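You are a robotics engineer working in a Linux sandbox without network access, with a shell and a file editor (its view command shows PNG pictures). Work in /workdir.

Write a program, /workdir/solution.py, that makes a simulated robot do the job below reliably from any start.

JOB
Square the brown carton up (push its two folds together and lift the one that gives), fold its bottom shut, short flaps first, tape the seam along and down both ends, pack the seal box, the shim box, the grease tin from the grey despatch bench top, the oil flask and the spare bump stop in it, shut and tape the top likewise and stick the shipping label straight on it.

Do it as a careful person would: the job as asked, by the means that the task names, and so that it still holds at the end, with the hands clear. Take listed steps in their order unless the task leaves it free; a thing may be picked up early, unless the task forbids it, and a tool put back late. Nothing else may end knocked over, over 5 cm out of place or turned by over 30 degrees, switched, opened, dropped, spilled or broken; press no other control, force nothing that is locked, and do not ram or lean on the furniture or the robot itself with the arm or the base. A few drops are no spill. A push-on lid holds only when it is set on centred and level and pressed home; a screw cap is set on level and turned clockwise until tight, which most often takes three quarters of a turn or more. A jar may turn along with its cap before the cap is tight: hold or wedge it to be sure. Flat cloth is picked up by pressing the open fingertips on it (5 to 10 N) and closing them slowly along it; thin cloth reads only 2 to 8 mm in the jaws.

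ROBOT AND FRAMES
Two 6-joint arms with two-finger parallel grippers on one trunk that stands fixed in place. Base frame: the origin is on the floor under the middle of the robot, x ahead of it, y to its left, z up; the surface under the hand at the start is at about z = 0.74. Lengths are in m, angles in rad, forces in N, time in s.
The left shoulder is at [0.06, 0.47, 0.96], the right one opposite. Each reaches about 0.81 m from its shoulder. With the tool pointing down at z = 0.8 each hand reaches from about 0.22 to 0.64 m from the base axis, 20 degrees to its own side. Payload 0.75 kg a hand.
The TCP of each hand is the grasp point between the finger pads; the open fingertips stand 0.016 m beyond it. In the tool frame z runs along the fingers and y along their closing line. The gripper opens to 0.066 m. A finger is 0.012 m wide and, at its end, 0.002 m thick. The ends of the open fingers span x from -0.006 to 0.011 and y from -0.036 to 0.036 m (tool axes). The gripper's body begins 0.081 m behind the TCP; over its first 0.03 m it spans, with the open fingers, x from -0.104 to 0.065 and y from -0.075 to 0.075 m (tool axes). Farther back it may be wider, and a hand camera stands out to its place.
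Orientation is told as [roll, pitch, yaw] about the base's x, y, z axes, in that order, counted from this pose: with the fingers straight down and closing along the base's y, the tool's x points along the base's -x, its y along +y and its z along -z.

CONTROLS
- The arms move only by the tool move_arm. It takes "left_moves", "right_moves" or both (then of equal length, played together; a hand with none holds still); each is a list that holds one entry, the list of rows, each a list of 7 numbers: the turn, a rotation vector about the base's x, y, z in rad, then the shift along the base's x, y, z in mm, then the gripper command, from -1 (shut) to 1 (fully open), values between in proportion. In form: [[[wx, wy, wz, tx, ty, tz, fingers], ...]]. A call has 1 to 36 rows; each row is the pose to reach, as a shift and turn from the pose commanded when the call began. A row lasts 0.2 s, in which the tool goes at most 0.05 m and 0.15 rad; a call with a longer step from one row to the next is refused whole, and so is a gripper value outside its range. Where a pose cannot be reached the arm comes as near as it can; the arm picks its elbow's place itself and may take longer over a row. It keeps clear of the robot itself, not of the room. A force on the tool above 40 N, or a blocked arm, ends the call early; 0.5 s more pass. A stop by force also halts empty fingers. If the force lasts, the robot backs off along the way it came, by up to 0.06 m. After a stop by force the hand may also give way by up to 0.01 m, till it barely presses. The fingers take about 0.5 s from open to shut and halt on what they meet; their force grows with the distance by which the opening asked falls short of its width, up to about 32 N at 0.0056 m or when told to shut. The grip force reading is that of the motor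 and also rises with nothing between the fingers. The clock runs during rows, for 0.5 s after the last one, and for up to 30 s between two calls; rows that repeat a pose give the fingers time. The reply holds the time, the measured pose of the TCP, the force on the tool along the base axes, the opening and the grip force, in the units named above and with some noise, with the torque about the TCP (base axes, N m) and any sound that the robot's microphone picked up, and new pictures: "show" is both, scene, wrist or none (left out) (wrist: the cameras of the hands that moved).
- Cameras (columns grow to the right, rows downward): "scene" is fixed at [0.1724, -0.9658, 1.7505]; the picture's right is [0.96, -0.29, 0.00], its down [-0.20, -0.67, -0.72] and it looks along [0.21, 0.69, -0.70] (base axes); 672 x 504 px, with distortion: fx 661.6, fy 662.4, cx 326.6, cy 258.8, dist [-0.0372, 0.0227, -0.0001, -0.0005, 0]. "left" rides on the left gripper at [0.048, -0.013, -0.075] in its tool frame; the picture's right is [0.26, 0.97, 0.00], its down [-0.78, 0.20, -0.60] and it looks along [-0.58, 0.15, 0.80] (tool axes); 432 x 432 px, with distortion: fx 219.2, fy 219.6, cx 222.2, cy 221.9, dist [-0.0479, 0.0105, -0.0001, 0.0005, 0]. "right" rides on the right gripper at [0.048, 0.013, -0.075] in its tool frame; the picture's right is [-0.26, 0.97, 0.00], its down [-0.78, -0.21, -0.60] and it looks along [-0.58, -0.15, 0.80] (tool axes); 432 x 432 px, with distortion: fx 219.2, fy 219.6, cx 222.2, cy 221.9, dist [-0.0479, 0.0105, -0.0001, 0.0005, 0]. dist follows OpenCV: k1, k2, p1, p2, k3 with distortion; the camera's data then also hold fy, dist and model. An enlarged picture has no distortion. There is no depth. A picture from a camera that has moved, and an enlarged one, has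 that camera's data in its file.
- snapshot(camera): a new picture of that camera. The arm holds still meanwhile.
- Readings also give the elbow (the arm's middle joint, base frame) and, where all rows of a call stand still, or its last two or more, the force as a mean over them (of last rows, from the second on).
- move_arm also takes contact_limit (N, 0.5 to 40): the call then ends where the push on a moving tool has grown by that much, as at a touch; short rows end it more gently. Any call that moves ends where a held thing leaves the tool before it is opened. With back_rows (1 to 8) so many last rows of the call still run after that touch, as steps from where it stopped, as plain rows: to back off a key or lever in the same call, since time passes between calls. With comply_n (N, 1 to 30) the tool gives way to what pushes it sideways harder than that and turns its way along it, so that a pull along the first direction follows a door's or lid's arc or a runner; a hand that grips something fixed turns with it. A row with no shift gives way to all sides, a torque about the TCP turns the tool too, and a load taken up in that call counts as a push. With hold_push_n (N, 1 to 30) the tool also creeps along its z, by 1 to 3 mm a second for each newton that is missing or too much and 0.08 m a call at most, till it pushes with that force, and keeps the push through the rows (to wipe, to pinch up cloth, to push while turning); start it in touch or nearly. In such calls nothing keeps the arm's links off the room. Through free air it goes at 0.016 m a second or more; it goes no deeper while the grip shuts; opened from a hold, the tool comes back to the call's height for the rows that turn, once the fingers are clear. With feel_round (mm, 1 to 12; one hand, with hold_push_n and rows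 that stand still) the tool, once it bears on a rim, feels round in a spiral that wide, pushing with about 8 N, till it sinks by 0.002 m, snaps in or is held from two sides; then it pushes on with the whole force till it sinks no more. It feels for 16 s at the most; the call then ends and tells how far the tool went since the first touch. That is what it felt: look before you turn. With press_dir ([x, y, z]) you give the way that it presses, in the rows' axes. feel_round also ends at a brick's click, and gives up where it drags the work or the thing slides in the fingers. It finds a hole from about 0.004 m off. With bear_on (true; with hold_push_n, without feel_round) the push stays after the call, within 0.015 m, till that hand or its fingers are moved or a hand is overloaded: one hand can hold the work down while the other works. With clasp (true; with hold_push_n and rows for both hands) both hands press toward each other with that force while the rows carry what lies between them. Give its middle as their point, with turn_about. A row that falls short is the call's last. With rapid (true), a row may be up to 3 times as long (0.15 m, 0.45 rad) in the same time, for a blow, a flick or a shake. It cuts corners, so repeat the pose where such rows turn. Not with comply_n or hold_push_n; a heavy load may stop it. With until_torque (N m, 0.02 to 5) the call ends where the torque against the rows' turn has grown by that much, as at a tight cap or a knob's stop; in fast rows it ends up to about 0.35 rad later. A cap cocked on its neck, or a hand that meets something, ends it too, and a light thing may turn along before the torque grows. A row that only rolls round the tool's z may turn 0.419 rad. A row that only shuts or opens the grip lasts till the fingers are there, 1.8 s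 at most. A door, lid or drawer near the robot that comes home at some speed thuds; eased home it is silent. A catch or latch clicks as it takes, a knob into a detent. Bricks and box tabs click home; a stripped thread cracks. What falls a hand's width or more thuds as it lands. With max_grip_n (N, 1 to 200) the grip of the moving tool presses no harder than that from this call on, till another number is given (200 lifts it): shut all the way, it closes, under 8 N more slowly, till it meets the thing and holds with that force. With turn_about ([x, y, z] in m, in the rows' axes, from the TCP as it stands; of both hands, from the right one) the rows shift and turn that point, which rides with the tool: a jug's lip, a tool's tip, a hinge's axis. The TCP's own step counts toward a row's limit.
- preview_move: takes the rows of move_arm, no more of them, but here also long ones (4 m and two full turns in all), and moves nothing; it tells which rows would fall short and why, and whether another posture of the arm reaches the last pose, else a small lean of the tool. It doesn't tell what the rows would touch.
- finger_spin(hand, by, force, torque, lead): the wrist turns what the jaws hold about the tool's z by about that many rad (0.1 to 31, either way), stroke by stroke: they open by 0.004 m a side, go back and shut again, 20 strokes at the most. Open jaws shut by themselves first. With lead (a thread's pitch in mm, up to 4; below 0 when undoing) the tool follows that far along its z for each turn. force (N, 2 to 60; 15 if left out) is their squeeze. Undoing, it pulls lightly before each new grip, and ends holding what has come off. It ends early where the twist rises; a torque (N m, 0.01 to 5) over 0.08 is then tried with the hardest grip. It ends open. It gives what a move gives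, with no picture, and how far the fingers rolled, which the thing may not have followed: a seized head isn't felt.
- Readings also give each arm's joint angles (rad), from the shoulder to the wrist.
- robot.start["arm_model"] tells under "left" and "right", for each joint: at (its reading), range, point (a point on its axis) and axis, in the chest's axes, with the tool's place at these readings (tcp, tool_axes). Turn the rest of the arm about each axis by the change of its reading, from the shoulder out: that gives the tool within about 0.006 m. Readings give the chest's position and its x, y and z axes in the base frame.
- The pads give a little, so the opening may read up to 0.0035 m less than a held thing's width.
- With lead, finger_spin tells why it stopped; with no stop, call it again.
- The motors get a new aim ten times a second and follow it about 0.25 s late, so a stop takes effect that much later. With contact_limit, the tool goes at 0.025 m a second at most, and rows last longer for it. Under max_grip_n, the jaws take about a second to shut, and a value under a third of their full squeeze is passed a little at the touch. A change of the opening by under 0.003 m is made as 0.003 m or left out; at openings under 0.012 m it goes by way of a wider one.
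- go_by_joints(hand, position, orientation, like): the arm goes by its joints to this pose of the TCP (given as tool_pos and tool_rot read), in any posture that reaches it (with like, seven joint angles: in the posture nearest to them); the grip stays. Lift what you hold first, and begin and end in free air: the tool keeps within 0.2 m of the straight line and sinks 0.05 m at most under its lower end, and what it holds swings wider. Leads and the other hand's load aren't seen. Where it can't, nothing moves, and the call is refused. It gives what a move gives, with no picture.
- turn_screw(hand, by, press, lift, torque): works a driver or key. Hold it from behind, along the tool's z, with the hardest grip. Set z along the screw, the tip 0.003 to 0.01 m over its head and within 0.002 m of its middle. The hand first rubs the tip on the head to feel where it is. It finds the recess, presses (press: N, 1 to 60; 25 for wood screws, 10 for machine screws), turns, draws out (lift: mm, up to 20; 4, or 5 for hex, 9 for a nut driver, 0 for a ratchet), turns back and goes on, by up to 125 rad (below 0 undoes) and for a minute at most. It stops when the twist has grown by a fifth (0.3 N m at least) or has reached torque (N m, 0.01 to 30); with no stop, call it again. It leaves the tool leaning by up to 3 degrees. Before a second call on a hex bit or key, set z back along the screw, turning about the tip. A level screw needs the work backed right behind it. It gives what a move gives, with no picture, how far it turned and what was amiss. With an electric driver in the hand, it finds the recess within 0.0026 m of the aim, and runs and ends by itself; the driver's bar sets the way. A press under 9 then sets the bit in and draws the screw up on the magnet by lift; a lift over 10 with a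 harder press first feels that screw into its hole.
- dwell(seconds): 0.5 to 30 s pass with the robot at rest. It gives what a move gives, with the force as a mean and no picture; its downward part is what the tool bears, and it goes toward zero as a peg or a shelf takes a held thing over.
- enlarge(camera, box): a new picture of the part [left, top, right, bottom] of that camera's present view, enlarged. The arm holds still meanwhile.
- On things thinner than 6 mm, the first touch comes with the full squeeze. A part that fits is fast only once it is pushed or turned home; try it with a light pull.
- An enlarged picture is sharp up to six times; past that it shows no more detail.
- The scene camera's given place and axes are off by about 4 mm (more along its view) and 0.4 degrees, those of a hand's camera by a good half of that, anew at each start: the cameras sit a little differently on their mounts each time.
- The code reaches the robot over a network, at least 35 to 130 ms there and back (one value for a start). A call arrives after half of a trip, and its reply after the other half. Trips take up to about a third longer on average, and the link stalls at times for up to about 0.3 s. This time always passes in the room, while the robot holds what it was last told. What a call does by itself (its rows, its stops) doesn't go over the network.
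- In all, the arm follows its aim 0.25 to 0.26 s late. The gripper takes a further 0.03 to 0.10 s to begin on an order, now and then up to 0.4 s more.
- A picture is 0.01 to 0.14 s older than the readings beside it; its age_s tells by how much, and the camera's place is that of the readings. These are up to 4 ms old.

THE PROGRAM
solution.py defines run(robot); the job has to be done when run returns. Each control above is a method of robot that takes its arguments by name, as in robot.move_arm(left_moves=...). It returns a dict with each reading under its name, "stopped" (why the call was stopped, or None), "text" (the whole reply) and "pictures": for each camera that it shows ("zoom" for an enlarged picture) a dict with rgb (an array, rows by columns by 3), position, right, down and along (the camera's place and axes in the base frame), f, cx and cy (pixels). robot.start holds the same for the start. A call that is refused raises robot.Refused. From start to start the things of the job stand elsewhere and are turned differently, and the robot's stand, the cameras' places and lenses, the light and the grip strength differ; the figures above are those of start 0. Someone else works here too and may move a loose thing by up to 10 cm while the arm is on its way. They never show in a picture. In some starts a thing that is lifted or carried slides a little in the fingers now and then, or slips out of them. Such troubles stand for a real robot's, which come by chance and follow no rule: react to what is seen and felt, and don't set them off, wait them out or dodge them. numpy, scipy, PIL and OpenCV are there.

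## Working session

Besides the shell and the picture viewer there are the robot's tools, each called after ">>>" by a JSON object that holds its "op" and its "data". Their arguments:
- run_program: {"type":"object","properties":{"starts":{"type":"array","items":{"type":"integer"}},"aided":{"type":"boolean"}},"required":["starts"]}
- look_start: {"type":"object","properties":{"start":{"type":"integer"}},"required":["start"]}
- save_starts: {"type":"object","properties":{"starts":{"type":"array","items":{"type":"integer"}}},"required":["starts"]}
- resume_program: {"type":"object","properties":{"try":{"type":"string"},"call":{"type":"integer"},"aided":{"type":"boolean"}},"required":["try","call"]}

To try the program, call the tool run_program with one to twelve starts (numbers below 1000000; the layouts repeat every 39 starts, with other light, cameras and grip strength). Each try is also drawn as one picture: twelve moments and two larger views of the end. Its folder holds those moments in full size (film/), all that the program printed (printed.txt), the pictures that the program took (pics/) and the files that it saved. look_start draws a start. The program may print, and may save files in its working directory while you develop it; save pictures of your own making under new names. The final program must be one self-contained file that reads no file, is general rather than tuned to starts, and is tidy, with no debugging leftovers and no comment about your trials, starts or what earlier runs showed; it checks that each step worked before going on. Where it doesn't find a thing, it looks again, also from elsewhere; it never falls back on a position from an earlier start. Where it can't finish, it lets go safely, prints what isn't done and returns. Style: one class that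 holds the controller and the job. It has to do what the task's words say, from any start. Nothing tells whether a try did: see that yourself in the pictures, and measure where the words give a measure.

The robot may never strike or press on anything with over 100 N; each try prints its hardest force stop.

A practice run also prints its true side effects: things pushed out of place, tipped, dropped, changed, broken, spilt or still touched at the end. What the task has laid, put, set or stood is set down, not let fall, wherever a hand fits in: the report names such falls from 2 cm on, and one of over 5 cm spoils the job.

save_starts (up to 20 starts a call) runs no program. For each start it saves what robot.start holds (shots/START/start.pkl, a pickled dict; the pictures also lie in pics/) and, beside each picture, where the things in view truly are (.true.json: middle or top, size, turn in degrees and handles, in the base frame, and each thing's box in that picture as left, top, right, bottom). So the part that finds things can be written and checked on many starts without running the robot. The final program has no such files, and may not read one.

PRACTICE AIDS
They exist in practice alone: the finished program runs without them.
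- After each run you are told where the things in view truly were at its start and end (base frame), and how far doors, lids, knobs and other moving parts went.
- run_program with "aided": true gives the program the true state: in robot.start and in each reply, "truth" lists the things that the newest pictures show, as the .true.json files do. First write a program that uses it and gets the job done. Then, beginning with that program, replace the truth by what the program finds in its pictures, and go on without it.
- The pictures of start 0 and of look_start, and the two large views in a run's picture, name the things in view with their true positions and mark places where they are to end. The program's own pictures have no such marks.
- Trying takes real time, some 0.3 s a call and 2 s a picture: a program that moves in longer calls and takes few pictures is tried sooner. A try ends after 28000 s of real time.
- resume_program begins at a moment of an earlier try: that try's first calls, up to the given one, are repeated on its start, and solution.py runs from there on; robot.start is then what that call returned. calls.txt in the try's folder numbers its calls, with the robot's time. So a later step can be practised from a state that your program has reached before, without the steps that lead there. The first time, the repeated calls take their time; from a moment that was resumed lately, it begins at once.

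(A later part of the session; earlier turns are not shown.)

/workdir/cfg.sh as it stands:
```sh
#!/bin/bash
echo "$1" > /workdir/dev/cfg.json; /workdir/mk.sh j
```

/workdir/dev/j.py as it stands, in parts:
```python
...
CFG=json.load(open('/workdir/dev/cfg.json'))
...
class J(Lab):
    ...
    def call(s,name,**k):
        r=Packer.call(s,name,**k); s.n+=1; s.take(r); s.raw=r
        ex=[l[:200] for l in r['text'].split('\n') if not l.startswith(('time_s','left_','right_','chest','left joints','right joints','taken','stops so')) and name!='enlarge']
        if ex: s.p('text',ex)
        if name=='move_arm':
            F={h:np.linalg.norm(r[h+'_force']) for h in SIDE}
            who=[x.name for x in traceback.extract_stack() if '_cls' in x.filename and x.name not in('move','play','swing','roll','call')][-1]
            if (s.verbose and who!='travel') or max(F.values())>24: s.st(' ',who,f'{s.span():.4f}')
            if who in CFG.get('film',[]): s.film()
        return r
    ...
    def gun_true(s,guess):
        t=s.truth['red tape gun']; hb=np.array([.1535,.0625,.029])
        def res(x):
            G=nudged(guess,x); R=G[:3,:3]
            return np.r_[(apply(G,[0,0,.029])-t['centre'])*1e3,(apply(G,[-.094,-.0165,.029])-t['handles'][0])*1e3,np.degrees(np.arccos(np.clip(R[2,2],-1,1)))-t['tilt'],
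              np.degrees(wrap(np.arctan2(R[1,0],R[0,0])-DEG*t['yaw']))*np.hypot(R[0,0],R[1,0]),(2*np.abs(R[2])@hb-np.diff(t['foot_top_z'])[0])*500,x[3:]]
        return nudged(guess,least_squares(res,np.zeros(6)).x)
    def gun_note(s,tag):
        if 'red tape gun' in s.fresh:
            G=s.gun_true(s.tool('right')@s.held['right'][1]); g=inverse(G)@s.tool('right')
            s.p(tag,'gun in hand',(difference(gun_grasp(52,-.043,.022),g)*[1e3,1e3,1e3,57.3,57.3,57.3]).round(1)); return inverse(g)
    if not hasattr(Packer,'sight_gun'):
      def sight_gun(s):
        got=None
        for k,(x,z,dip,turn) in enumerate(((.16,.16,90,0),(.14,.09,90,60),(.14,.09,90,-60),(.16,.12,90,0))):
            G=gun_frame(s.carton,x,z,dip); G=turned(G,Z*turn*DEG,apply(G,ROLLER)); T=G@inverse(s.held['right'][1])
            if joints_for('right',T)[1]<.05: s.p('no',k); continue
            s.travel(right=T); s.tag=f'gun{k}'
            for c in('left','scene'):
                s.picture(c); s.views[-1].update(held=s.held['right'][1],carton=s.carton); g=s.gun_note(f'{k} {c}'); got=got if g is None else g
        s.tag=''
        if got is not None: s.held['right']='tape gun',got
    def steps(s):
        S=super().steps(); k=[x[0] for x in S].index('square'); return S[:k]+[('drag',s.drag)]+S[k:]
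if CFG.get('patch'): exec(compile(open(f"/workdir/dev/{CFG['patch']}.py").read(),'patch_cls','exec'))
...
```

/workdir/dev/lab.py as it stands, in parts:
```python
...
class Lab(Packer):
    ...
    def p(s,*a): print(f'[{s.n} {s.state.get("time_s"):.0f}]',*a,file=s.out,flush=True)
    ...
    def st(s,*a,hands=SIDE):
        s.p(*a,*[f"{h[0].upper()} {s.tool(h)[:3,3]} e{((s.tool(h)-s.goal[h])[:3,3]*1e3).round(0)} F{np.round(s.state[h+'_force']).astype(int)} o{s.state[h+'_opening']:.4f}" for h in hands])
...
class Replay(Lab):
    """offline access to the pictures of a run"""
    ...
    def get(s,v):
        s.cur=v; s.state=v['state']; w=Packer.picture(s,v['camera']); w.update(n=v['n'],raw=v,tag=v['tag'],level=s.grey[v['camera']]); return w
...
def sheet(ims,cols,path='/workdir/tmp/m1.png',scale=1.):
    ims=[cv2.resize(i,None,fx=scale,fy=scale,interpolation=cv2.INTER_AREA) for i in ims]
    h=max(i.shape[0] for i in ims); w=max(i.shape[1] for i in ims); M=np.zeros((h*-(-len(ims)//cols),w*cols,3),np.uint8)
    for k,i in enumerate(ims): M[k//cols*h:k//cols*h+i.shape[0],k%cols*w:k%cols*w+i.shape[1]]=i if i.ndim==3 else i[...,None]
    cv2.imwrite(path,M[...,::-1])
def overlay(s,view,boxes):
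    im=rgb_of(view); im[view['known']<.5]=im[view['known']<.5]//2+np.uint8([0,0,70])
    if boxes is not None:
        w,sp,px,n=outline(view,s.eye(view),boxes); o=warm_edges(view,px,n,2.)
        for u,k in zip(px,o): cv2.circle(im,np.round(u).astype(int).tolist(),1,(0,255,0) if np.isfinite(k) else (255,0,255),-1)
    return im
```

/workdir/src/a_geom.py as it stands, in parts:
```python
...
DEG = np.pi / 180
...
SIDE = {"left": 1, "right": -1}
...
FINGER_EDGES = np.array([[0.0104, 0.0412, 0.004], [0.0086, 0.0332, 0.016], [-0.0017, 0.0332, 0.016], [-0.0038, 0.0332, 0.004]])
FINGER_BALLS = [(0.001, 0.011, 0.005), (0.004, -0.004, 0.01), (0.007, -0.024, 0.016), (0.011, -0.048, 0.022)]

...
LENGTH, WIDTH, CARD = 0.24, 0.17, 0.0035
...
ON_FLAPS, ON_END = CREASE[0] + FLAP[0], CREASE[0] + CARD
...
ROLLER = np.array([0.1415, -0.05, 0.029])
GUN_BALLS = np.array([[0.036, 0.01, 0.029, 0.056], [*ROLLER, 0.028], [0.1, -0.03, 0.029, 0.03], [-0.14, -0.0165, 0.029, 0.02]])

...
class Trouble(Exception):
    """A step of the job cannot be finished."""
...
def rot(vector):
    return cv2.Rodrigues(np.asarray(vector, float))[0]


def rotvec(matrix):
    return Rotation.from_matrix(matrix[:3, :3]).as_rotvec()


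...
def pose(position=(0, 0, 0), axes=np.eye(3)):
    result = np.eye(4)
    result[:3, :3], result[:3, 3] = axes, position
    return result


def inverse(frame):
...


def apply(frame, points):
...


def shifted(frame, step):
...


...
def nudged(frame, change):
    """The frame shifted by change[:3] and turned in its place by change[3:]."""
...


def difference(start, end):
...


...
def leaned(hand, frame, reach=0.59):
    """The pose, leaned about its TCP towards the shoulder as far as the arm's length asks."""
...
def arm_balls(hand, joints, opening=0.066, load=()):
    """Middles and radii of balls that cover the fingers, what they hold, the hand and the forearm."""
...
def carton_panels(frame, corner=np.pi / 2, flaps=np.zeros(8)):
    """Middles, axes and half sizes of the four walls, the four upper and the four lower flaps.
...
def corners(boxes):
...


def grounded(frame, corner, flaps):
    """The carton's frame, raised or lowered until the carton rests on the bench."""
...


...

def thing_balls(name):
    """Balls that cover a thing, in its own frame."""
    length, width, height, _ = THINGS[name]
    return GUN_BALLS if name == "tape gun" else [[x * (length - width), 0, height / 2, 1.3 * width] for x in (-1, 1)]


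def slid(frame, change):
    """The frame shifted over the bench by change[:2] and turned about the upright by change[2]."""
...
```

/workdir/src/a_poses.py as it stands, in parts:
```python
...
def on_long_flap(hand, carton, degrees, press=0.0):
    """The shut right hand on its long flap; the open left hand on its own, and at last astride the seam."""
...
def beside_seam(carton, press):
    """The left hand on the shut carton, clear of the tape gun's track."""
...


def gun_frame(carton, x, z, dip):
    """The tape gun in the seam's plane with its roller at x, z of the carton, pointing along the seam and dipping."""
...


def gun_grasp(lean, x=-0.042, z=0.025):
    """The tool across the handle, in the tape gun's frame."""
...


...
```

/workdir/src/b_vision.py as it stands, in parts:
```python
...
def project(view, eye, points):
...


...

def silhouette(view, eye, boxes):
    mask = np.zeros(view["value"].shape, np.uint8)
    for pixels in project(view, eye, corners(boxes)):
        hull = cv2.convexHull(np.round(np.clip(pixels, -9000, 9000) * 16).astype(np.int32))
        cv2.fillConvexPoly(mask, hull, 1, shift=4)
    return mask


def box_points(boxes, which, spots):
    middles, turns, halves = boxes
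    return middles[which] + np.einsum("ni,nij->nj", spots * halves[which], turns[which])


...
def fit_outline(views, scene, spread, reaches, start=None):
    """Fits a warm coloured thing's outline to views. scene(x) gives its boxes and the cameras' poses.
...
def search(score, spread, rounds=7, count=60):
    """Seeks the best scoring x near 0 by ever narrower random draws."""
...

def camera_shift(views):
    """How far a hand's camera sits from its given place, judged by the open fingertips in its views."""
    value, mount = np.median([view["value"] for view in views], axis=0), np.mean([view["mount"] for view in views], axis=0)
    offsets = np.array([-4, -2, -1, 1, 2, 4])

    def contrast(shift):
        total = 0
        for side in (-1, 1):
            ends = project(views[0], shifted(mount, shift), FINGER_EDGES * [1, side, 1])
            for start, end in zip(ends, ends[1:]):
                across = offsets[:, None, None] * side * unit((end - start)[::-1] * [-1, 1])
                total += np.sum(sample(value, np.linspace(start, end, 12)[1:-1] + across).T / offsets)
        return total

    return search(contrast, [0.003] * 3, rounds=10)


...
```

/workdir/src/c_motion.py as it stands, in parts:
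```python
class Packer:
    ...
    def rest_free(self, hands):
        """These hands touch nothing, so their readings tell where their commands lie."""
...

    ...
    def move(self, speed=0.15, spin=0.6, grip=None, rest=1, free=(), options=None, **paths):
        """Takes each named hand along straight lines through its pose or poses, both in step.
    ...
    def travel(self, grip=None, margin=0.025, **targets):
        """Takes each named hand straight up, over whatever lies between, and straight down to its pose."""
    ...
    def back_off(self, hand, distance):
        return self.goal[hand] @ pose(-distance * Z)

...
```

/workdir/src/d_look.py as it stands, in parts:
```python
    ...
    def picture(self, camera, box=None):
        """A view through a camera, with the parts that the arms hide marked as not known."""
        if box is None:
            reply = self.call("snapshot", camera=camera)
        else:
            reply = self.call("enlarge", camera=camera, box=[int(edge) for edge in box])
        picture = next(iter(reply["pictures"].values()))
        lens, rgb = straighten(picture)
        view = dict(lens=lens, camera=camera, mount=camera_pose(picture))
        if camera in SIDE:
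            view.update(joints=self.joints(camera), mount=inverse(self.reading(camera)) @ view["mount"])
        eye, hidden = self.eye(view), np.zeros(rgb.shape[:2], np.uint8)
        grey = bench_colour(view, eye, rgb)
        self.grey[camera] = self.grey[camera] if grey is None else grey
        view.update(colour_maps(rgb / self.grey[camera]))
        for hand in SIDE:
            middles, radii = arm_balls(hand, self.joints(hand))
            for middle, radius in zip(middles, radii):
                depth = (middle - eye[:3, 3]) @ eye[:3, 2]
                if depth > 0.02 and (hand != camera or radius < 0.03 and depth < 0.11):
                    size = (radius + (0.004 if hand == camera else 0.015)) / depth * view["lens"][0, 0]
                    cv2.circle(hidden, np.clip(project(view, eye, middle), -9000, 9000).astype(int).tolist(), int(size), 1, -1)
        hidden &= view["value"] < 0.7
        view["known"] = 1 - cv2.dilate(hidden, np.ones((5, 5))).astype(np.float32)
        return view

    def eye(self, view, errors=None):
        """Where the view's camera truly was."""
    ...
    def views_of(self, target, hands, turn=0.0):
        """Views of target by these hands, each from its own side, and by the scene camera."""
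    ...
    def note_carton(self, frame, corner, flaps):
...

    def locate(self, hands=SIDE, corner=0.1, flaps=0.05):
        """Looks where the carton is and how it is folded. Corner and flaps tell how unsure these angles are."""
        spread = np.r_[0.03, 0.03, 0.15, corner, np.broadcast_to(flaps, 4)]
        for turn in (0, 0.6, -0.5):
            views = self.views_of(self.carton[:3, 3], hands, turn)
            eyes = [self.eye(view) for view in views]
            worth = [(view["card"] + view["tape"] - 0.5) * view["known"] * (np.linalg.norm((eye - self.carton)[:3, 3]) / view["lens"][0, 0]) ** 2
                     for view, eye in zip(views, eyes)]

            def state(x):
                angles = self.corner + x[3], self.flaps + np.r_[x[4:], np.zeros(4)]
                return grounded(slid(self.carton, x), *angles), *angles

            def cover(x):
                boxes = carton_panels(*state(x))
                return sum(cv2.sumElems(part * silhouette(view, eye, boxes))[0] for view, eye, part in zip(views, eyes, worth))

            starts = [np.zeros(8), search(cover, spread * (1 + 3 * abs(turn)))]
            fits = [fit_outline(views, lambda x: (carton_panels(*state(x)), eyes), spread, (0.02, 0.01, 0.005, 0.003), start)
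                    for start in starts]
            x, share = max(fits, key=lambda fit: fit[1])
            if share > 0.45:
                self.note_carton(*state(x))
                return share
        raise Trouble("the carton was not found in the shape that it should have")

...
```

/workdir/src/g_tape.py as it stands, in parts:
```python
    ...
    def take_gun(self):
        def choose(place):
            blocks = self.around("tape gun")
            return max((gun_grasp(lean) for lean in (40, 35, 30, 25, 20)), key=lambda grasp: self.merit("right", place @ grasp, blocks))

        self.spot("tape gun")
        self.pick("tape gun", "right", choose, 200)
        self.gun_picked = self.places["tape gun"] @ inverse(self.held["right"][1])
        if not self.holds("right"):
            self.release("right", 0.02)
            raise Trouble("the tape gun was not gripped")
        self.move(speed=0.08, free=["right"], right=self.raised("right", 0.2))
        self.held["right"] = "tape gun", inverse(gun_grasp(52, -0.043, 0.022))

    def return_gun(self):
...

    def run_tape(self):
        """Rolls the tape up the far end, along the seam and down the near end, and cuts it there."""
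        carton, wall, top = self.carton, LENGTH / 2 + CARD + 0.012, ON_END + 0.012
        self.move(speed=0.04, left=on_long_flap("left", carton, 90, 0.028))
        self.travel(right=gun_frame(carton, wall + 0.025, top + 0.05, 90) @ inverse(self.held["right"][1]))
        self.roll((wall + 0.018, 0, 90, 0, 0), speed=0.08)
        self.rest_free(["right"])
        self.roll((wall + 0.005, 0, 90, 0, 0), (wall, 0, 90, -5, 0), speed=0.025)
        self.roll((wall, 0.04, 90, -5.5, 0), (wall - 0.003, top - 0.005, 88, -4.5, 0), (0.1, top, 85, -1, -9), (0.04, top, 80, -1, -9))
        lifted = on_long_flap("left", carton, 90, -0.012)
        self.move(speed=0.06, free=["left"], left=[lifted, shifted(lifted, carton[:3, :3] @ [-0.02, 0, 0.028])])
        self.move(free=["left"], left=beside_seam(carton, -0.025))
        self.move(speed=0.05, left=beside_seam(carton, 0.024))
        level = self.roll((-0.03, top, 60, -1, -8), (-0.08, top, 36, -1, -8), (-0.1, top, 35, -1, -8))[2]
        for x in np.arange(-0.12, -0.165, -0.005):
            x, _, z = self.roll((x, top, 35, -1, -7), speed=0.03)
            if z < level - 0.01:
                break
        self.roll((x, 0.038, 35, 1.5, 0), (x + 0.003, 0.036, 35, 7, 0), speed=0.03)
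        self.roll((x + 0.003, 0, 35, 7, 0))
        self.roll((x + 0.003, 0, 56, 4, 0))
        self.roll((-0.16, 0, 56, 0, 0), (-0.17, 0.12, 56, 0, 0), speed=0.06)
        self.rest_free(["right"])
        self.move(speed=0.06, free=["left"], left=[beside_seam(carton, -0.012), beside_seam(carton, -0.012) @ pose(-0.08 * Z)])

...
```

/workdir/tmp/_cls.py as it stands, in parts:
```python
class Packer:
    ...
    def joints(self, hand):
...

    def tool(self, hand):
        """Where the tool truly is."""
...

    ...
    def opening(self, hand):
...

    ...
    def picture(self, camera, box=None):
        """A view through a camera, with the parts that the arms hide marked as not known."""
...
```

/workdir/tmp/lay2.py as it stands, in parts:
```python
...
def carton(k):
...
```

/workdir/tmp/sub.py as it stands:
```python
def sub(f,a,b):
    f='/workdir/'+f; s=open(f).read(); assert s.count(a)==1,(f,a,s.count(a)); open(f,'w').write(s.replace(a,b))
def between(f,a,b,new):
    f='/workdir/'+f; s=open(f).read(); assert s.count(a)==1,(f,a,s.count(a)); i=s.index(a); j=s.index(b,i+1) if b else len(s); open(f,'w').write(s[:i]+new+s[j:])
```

View /workdir/tmp/m1.png

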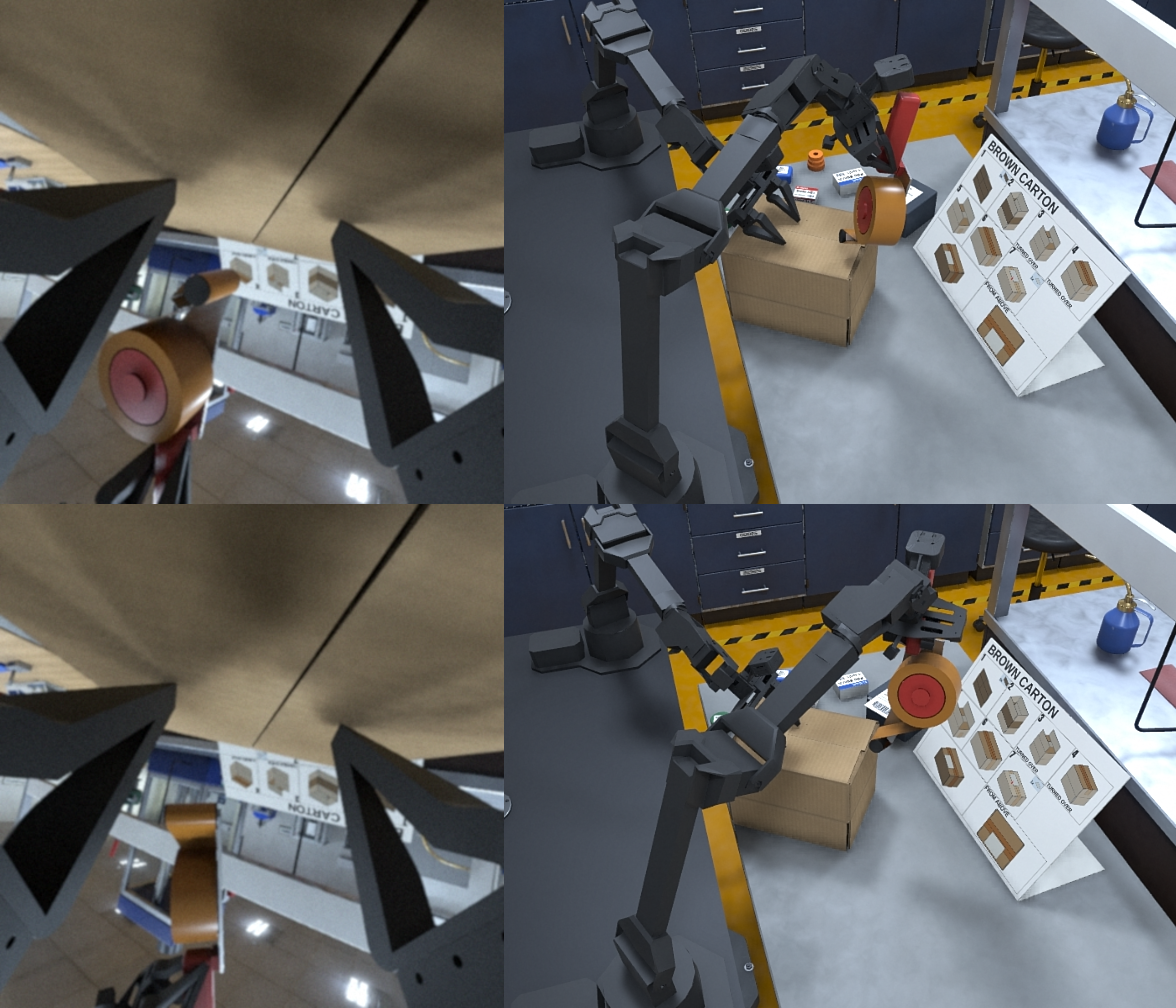

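```bash
cd /workdir; cat > tmp/e.py <<'E'
import sys; sys.path.insert(0,'tmp')
from sub import *
sub('src/a_geom.py','''def thing_balls(name):''','''def tape_boxes(gun):
    """Middles, axes and half sizes of boxes that make up the gun's roll and the tape that runs to its roller."""
    frames = [gun @ pose([0.036, 0.01, 0.029], rot(Z * angle)) for angle in np.arange(6) * np.pi / 6]
    frames = np.array(frames + [gun @ pose([0.09, -0.042, 0.029], rot(-Z * 10 * DEG))])
    return frames[:, :3, 3], frames[:, :3, :3].transpose(0, 2, 1), np.array([[0.0516, 0.0138, 0.024]] * 6 + [[0.061, 0.011, 0.024]])


def thing_balls(name):''')
sub('src/b_vision.py','''def camera_shift(views):''','''def fit_shape(views, eyes, boxes, colours, spread):
    """Finds x so that boxes(x) fit a thing of these colours in the views; gives x and the share of the outline that fits."""
    middle = boxes(np.zeros(len(spread)))[0].mean(axis=0)
    worth = [(sum(view[colour] for colour in colours) - 0.5) * view["known"] * np.sum(((eye[:3, 3] - middle) / view["lens"][0, 0]) ** 2)
             for view, eye in zip(views, eyes)]

    def cover(x):
        shape = boxes(x)
        return sum(cv2.sumElems(part * silhouette(view, eye, shape))[0] for view, eye, part in zip(views, eyes, worth))

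    return max((fit_outline(views, lambda x: (boxes(x), eyes), spread, (0.02, 0.01, 0.005, 0.003), start)
                for start in (None, search(cover, spread))), key=lambda fit: fit[1])


def camera_shift(views):''')
between('src/d_look.py','''        spread = np.r_[0.03, 0.03, 0.15, corner''','''        raise Trouble("the carton was not found in''','''        def state(x):
            angles = self.corner + x[3], self.flaps + np.r_[x[4:], np.zeros(4)]
            return grounded(slid(self.carton, x), *angles), *angles

        for turn in (0, 0.6, -0.5):
            views = self.views_of(self.carton[:3, 3], hands, turn)
            spread = np.r_[0.03, 0.03, 0.15, corner, np.broadcast_to(flaps, 4)] * (1 + 3 * abs(turn))
            x, share = fit_shape(views, [self.eye(view) for view in views], lambda x: carton_panels(*state(x)), ("card", "tape"), spread)
            if share > 0.45:
                self.note_carton(*state(x))
                return share
''')
sub('src/d_look.py','''these angles are."""
        def state''','''these angles are."""

        def state''')
E
python3 tmp/e.py; cat > tmp/t10.py <<'E'
import sys; sys.path.insert(0,'/workdir/dev')
from j import *
s=Replay(sys.argv[1]+'*'); ims=[]
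tags=sorted({v['tag'] for v in s.saved if v['tag'].startswith('gun')})
for tag in tags:
    raw=[v for v in s.saved if v['tag']==tag]; V=[s.get(v) for v in raw]; T=s.tool('right'); s.truth=raw[-1]['truth'] or raw[0]['truth']
    G=J.gun_true(s,T@raw[0]['held']); g0=gun_grasp(46,-.043,.024)
    for use in(V[:1],V[1:],V):
        gun=lambda x:T@inverse(nudged(g0,np.r_[x[0],x[3],x[1],x[4],x[2],x[5]]))
        t=time.time(); x,share=fit_shape(use,[s.eye(v) for v in use],lambda x:tape_boxes(gun(x)),('tape','red'),[.008,.005,.2,.002,.01,.01])
        C=raw[0]['carton']; print(tag,len(use),(x*[1e3,1e3,57.3,1e3,57.3,57.3]).round(1),f'{share:.2f}','roller err',((apply(gun(x),ROLLER)-apply(G,ROLLER))@C[:3,:3]*1e3).round(1),(rotvec(gun(x)@inverse(G))@C[:3,:3]/DEG).round(1),f'{time.time()-t:.1f}')
    for v in V:
        im=overlay(s,v,tape_boxes(gun(x))); u=project(v,s.eye(v),apply(G,[.06,0,.03])).astype(int); u=np.clip(u,110,np.array(im.shape[1::-1])-110); ims+=[im[u[1]-110:u[1]+110,u[0]-110:u[0]+110],(255*np.dstack([v['red'],v['tape'],v['card']])).astype(np.uint8)[u[1]-110:u[1]+110,u[0]-110:u[0]+110]]
sheet(ims,4,scale=1.5)
E
python3 tmp/t10.py 065
```

```text
gun2 1 [-0.5  0.4  5.9  0.1  0.  -0. ] 0.23 roller err [ 5.2 -1.8 -2. ] [ 0.4 -0.5 -2.8] 0.2
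gun2 1 [ 3.1 -0.8  2.2  0.   0.  -0. ] 0.57 roller err [14.8  3.6 -0.6] [ 2.3 -3.6 -2.7] 0.2
gun2 2 [ 2.7 -1.9  1.9 -0.5  0.1 -0.2] 0.51 roller err [15.3  2.6 -1.2] [ 2.4 -4.  -2.7] 0.4
gun3 1 [ 1.9  5.3  6.6 -0.2 -0.5 -0.1] 0.58 roller err [ 5.6 -1.  -0.4] [ 0.2  0.1 -1.9] 0.2
gun3 1 [ 4.  -3.   5.8 -0.5  0.  -0. ] 0.62 roller err [ 5.8 -6.4  2.8] [ 1.1  0.2 -1.4] 0.2
gun3 2 [ 2.2  5.1  6.5 -0.1 -0.4  0. ] 0.56 roller err [ 5.2 -0.8 -0.1] [ 0.3  0.2 -1.8] 0.4
```

View /workdir/tmp/m1.png

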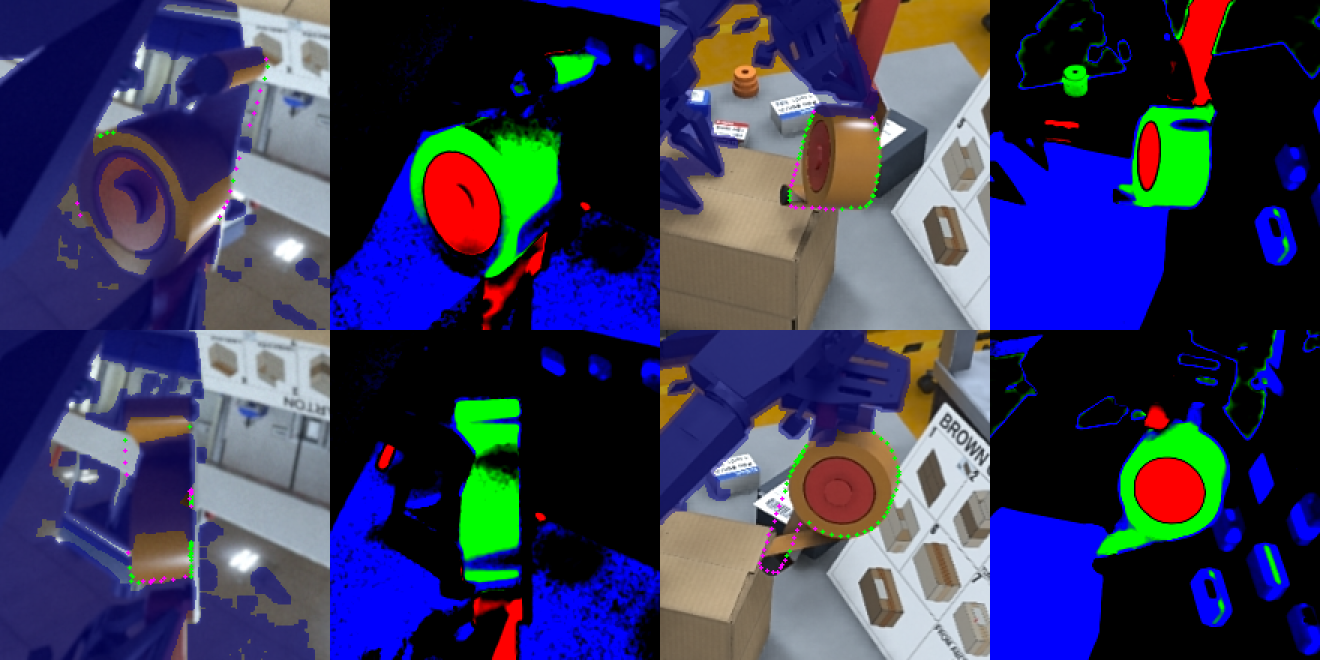

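```bash
cd /workdir; cat > tmp/e.py <<'E'
import sys; sys.path.insert(0,'tmp')
from sub import *
between('src/a_geom.py','''    frames = np.array(frames + [gun @''','''def thing_balls''','''    frames = np.array(frames + [gun @ pose([0.106, -0.011, 0.029], rot(-Z * 62 * DEG)), gun @ pose(ROLLER)])
    halves = [[0.0516, 0.0138, 0.024]] * 6 + [[0.052, 0.001, 0.024], [0.011, 0.011, 0.024]]
    return frames[:, :3, 3], frames[:, :3, :3].transpose(0, 2, 1), np.array(halves)


''')
sub('src/a_geom.py','FINGER_BALLS = ','''FINGER_HULL = np.array([[x, y, z] for z, xs, ys in ((0.018, (-0.004, 0.011), (-0.002, 0.005)), (-0.042, (-0.027, 0.027), (-0.002, 0.03)),
                                                    (-0.068, (-0.027, 0.027), (0, 0.03))) for x in xs for y in ys])
FINGER_BALLS = ''')
between('src/d_look.py','''        for hand in SIDE:
            middles, radii = arm_balls(hand, self.joints(hand))''','''        hidden &= view''','''        for hand in SIDE:
            if hand == camera:
                for side in (-1, 1):
                    finger = (FINGER_HULL + self.opening(hand) / 2 * Y) * [1, side, 1]
                    fill_hull(hidden, project(view, inverse(self.tool(hand)) @ eye, finger))
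                continue
            for middle, radius in zip(*arm_balls(hand, self.joints(hand), self.opening(hand))):
                depth = (middle - eye[:3, 3]) @ eye[:3, 2]
                if depth > 0.02:
                    size = (radius + 0.015) / depth * view["lens"][0, 0]
                    cv2.circle(hidden, np.clip(project(view, eye, middle), -9000, 9000).astype(int).tolist(), int(size), 1, -1)
''')
sub('src/d_look.py','hidden &= view["value"] < 0.7','hidden &= (view["value"] < 0.7) & (view["tape"] < 0.5)')
between('src/b_vision.py','def silhouette','def box_points','''def fill_hull(mask, pixels):
    cv2.fillConvexPoly(mask, cv2.convexHull(np.round(np.clip(pixels, -9000, 9000) * 16).astype(np.int32)), 1, shift=4)


def silhouette(view, eye, boxes):
    mask = np.zeros(view["value"].shape, np.uint8)
    for pixels in project(view, eye, corners(boxes)):
        fill_hull(mask, pixels)
    return mask


''')
E
python3 tmp/e.py; sed -i 's/^sheet(ims,4,scale=1.5)/ims+=[cv2.resize(overlay(s,s.get(v),None),(220,220),interpolation=cv2.INTER_AREA) for v in s.saved if v["camera"]!="scene"][:4]; sheet(ims,4,scale=1.5)/' tmp/t10.py; python3 tmp/t10.py 065
```

```text
gun2 1 [1.  0.3 0.7 1.5 0.  0. ] 0.27 roller err [18.7  7.8 -3.7] [ 3.2 -4.9 -2.7] 0.2
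gun2 1 [ 3.1  1.5  4.6 -0.1  0.1 -0. ] 0.49 roller err [10.4  0.9  0.4] [ 1.1 -1.6 -2.7] 0.2
gun2 2 [ 1.   2.3  4.4  2.4  0.2 -0.2] 0.40 roller err [10.3  3.  -2.1] [ 1.1 -1.9 -2.5] 0.3
gun3 1 [ 2.2  5.2  6.7  0.8 -1.1 -0.4] 0.85 roller err [ 5.5 -1.  -0.3] [ 0.1 -0.3 -2.5] 0.2
gun3 1 [ 4.9 -1.9  7.2 -0.8  0.1 -0.1] 0.76 roller err [ 6.4 -9.7  4.6] [-0.4  0.2 -1.3] 0.2
gun3 2 [ 2.2  5.   6.6  0.6 -1.  -0.6] 0.79 roller err [ 6.4 -1.1 -0.5] [ 0.2 -0.5 -2.3] 0.3
```

View /workdir/tmp/m1.png

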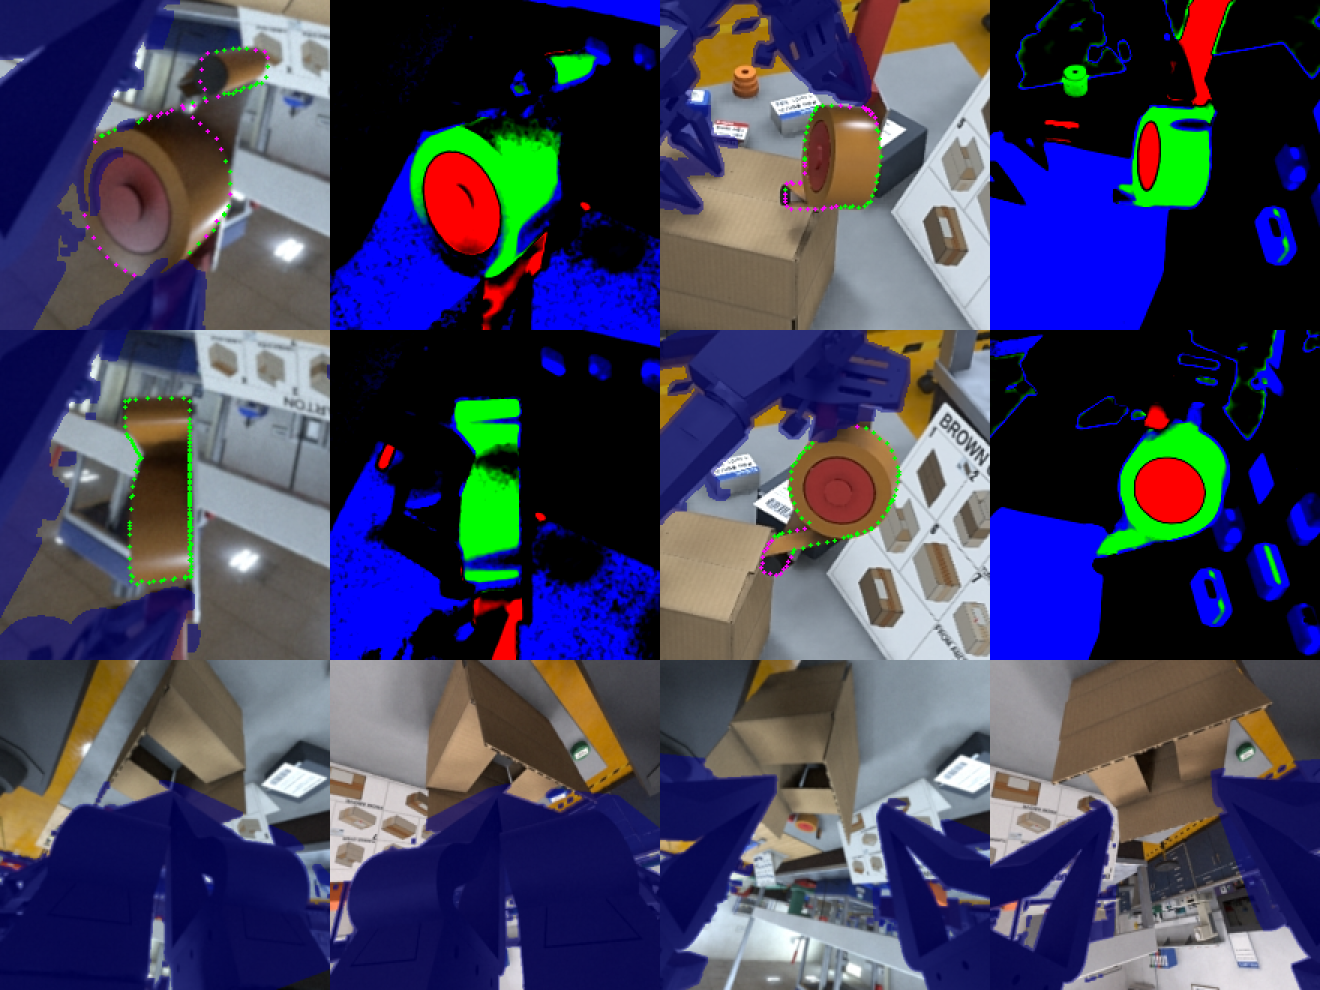

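```bash
cd /workdir; cat > tmp/e.py <<'E'
import sys; sys.path.insert(0,'tmp')
from sub import *
sub('src/c_motion.py','return self.goal[hand] @ pose(-distance * Z)','return leaned(hand, self.goal[hand] @ pose(-distance * Z))')
sub('src/g_tape.py','''        self.held["right"] = "tape gun", inverse(gun_grasp(52, -0.043, 0.022))
''','''        self.held["right"] = "tape gun", inverse(gun_grasp(46))

    def sight_gun(self):
        """Holds the tape gun over the carton's far end, and sees how it has come to sit in the fingers."""
        for x, z in ((0.16, 0.105), (0.13, 0.095), (0.18, 0.12)):
            grasp = inverse(self.held["right"][1])
            self.travel(right=leaned("right", gun_frame(self.carton, x, z, 90) @ grasp))
            views, tool = [self.picture("left"), self.picture("scene")], self.tool("right")
            x, share = fit_shape(views, [self.eye(view) for view in views], lambda x: tape_boxes(tool @ inverse(nudged(grasp, x))),
                                 ("tape", "red"), [0.008, 0.002, 0.005, 0.01, 0.25, 0.01])
            if share > 0.5:
                self.held["right"] = "tape gun", inverse(nudged(grasp, x))
                return share
        raise Trouble("the tape gun was not seen in the hand")
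''')
between('src/g_tape.py','    def run_tape',None,'''    def tape_far_end(self):
        """Rolls the tape up the far end, feeling for the edge, and on to the top."""
        self.move(speed=0.04, left=on_long_flap("left", self.carton, 90, 0.028))
        self.roll((AT_END + 0.022, AT_TOP + 0.025, 90, 0, 0), (AT_END + 0.018, 0, 90, 0, 0), speed=0.08)
        self.rest_free(["right"])
        self.roll((AT_END + 0.005, 0, 90, 0, 0), (AT_END, 0, 90, -5, 0), speed=0.025)
        wall = self.roll((AT_END, 0.045, 90, -5.5, 0))[0]
        for z in np.arange(-0.004, 0.03, 0.005):
            x = self.roll((AT_END, AT_TOP + z, 90, -5.5, 0), speed=0.03)[0]
            if x < wall - 0.01:
                break
        else:
            raise Trouble("the roller did not get over the far edge")
        if self.roll((x - 0.005, AT_TOP, 88, -3, -7), (0.04, AT_TOP, 80, -1, -9))[0] > 0.075:
            raise Trouble("the roller does not run along the seam")

    def tape_near_end(self):
        """Rolls the tape on along the seam and down the near end, and cuts it there."""
        level = self.roll((-0.03, AT_TOP, 60, -1, -8), (-0.08, AT_TOP, 36, -1, -8), (-0.1, AT_TOP, 35, -1, -8))[2]
        for x in np.arange(-0.12, -0.165, -0.005):
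            x, _, z = self.roll((x, AT_TOP, 35, -1, -7), speed=0.03)
            if z < level - 0.01:
                break
        else:
            raise Trouble("the roller did not get over the near edge")
        self.roll((x, 0.038, 35, 1.5, 0), (x + 0.003, 0.036, 35, 7, 0), speed=0.03)
        self.roll((x + 0.003, 0, 35, 7, 0))
        self.roll((x + 0.003, 0, 56, 4, 0))
        self.roll((-0.16, 0, 56, 0, 0), (-0.17, 0.12, 56, 0, 0), speed=0.06)
        self.rest_free(["right"])

    def run_tape(self):
        """Tapes the seam and both ends, while the left hand holds the carton: astride the seam, then beside it."""
        carton = self.carton
        self.tape_far_end()
        lifted = on_long_flap("left", carton, 90, -0.012)
        self.move(speed=0.06, free=["left"], left=[lifted, shifted(lifted, carton[:3, :3] @ [-0.02, 0, 0.028])])
        self.move(free=["left"], left=beside_seam(carton, -0.025))
        self.move(speed=0.05, left=beside_seam(carton, 0.024))
        self.tape_near_end()
        self.move(speed=0.06, free=["left"], left=[beside_seam(carton, -0.012), leaned("left", shifted(beside_seam(carton, 0), 0.08 * Z + 0.05 * carton[:3, 1]))])
''')
sub('src/a_geom.py','GUN_BALLS = ','AT_END, AT_TOP = LENGTH / 2 + CARD + 0.012, ON_END + 0.012\nGUN_BALLS = ')
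between('dev/j.py',"    if not hasattr(Packer,'sight_gun'):","    def steps",'''    def sight_gun(s):
        s.tag='gun'
        try: share=super().sight_gun()
        finally: s.tag=''
        g=inverse(s.held['right'][1]); T=s.tool('right')@s.held['right'][1]; e=''
        if 'red tape gun' in s.truth: G=s.gun_true(T); e=((apply(T,ROLLER)-apply(G,ROLLER))@s.carton[:3,:3]*1e3).round(0),(rotvec(T@inverse(G))@s.carton[:3,:3]/DEG).round(0)
        s.p(f'sight {share:.2f}',(difference(gun_grasp(40),g)*[1e3,1e3,1e3,57.3,57.3,57.3]).round(1),'err',e)
    def roll(s,*st,**k):
        r=super().roll(*st,**k)
        if CFG.get('rolls'): s.p('  roll',np.round(st[-1],3),'->',(r*1e3).round(0),f"o{s.opening('right'):.4f}")
        return r
''')
sub('dev/j.py',"""        if ex: s.p('text',ex)
        if name""","""        if ex: s.p('text',*ex)
        if name""")
E
python3 tmp/e.py; ./cfg.sh '{"resume":["065_start0","gun1"],"stop":"turn","fatal":true,"film":["carry"],"split":{"carry":4},"verbose":["turn"],"rolls":1}'
```

```text
(no output)
```

>>> {"op": "resume_program", "data": {"try": "065_start0", "call": 261, "aided": true}}

```text
start 0: the program ran to its end; ended at 625 s after 107 calls; force stops 0; side effects: none; picture: runs/067_start0/film.png
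truly, at the start (base frame, m): brown carton middle [0.384, -0.157, 0.742], turned -57.0 degrees; seal box middle [0.587, 0.26, 0.756], turned -176.0 degrees; brown carton inside top [0.346, -0.181, 0.828], turned -57.0 degrees; shim box middle [0.296, 0.164, 0.751], turned -44.0 degrees; grease tin middle [0.374, 0.075, 0.753], turned -70.0 degrees; oil flask middle [0.383, 0.272, 0.755], turned -150.0 degrees; spare bump stop middle [0.506, 0.104, 0.76], turned -136.0 degrees; shipping label middle [0.638, 0.106, 0.815], turned -61.0 degrees; brown carton left wall middle [0.365, -0.128, 0.749], turned to 2.0 degrees (shut 90.0, open 0.0); brown carton left bottom flap middle [0.289, -0.176, 0.749], turned to 0.0 degrees (shut 90.0, open 0.0); brown carton front bottom flap middle [0.305, -0.208, 0.742], turned to 0.0 degrees (shut 90.0, open 0.0); brown carton left top flap middle [0.44, -0.079, 0.749], turned to 0.0 degrees (shut 90.0, open 0.0); brown carton front top flap middle [0.463, -0.107, 0.742], turned to 0.0 degrees (shut 90.0, open 0.0); brown carton back wall middle [0.475, -0.3, 0.752], turned to 178.0 degrees (shut 90.0, open 0.0); brown carton back bottom flap middle [0.396, -0.351, 0.752], turned to 0.0 degrees (shut 90.0, open 0.0); brown carton back top flap middle [0.554, -0.25, 0.752], turned to 0.0 degrees (shut 90.0, open 0.0)
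truly, at the end (base frame, m): brown carton middle [0.312, -0.028, 0.742], turned -82.0 degrees; seal box middle [0.587, 0.26, 0.756], turned -176.0 degrees; brown carton inside top [0.268, -0.034, 0.828], turned -82.0 degrees; shim box middle [0.469, 0.244, 0.751], turned -28.0 degrees; grease tin middle [0.263, 0.217, 0.753], turned 166.0 degrees; oil flask middle [0.414, 0.345, 0.755], turned 158.0 degrees; spare bump stop middle [0.529, 0.364, 0.76], turned -122.0 degrees; shipping label middle [0.638, 0.106, 0.815], turned -61.0 degrees; brown carton left wall middle [0.296, 0.089, 0.829], turned to 87.7 degrees (shut 90.0, open 0.0); brown carton left top flap middle [0.386, 0.101, 0.829], turned to 1.1 degrees (shut 90.0, open 0.0); brown carton left bottom flap middle [0.256, 0.04, 0.827], turned to 90.5 degrees (shut 90.0, open 0.0); brown carton back wall middle [0.313, -0.035, 0.915], turned to 92.3 degrees (shut 90.0, open 0.0); brown carton back top flap middle [0.406, -0.022, 0.914], turned to 1.4 degrees (shut 90.0, open 0.0); brown carton back bottom flap middle [0.263, -0.041, 0.872], turned to 90.3 degrees (shut 90.0, open 0.0); brown carton front bottom flap middle [0.262, -0.035, 0.785], turned to 90.0 degrees (shut 90.0, open 0.0); brown carton right wall middle [0.329, -0.152, 0.829], turned to 87.7 degrees (shut 90.0, open 0.0)
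truly, parts that move: brown carton left wall turns from 90 (shut) to 0 (open) degrees: 2 at the start, 2 to 87.7 on the way, 87.7 at the end; brown carton left bottom flap turns from 90 (shut) to 0 (open) degrees: 0 at the start, 0 to 151.5 on the way, 90.5 at the end; brown carton front bottom flap turns from 90 (shut) to 0 (open) degrees: 0 at the start, -1.5 to 90.1 on the way, 90 at the end; brown carton left top flap turns from 90 (shut) to 0 (open) degrees: 0 at the start, 0 to 1.1 on the way, 1.1 at the end; brown carton front top flap turns from 90 (shut) to 0 (open) degrees: 0 at the start, 0 to 1.3 on the way, 0.6 at the end; brown carton back wall turns from 90 (shut) to 0 (open) degrees: 178 at the start, 92.3 to 178 on the way, 92.3 at the end; brown carton back bottom flap turns from 90 (shut) to 0 (open) degrees: 0 at the start, -1.5 to 90.3 on the way, 90.3 at the end; brown carton back top flap turns from 90 (shut) to 0 (open) degrees: 0 at the start, -2.8 to 1.4 on the way, 1.4 at the end
```

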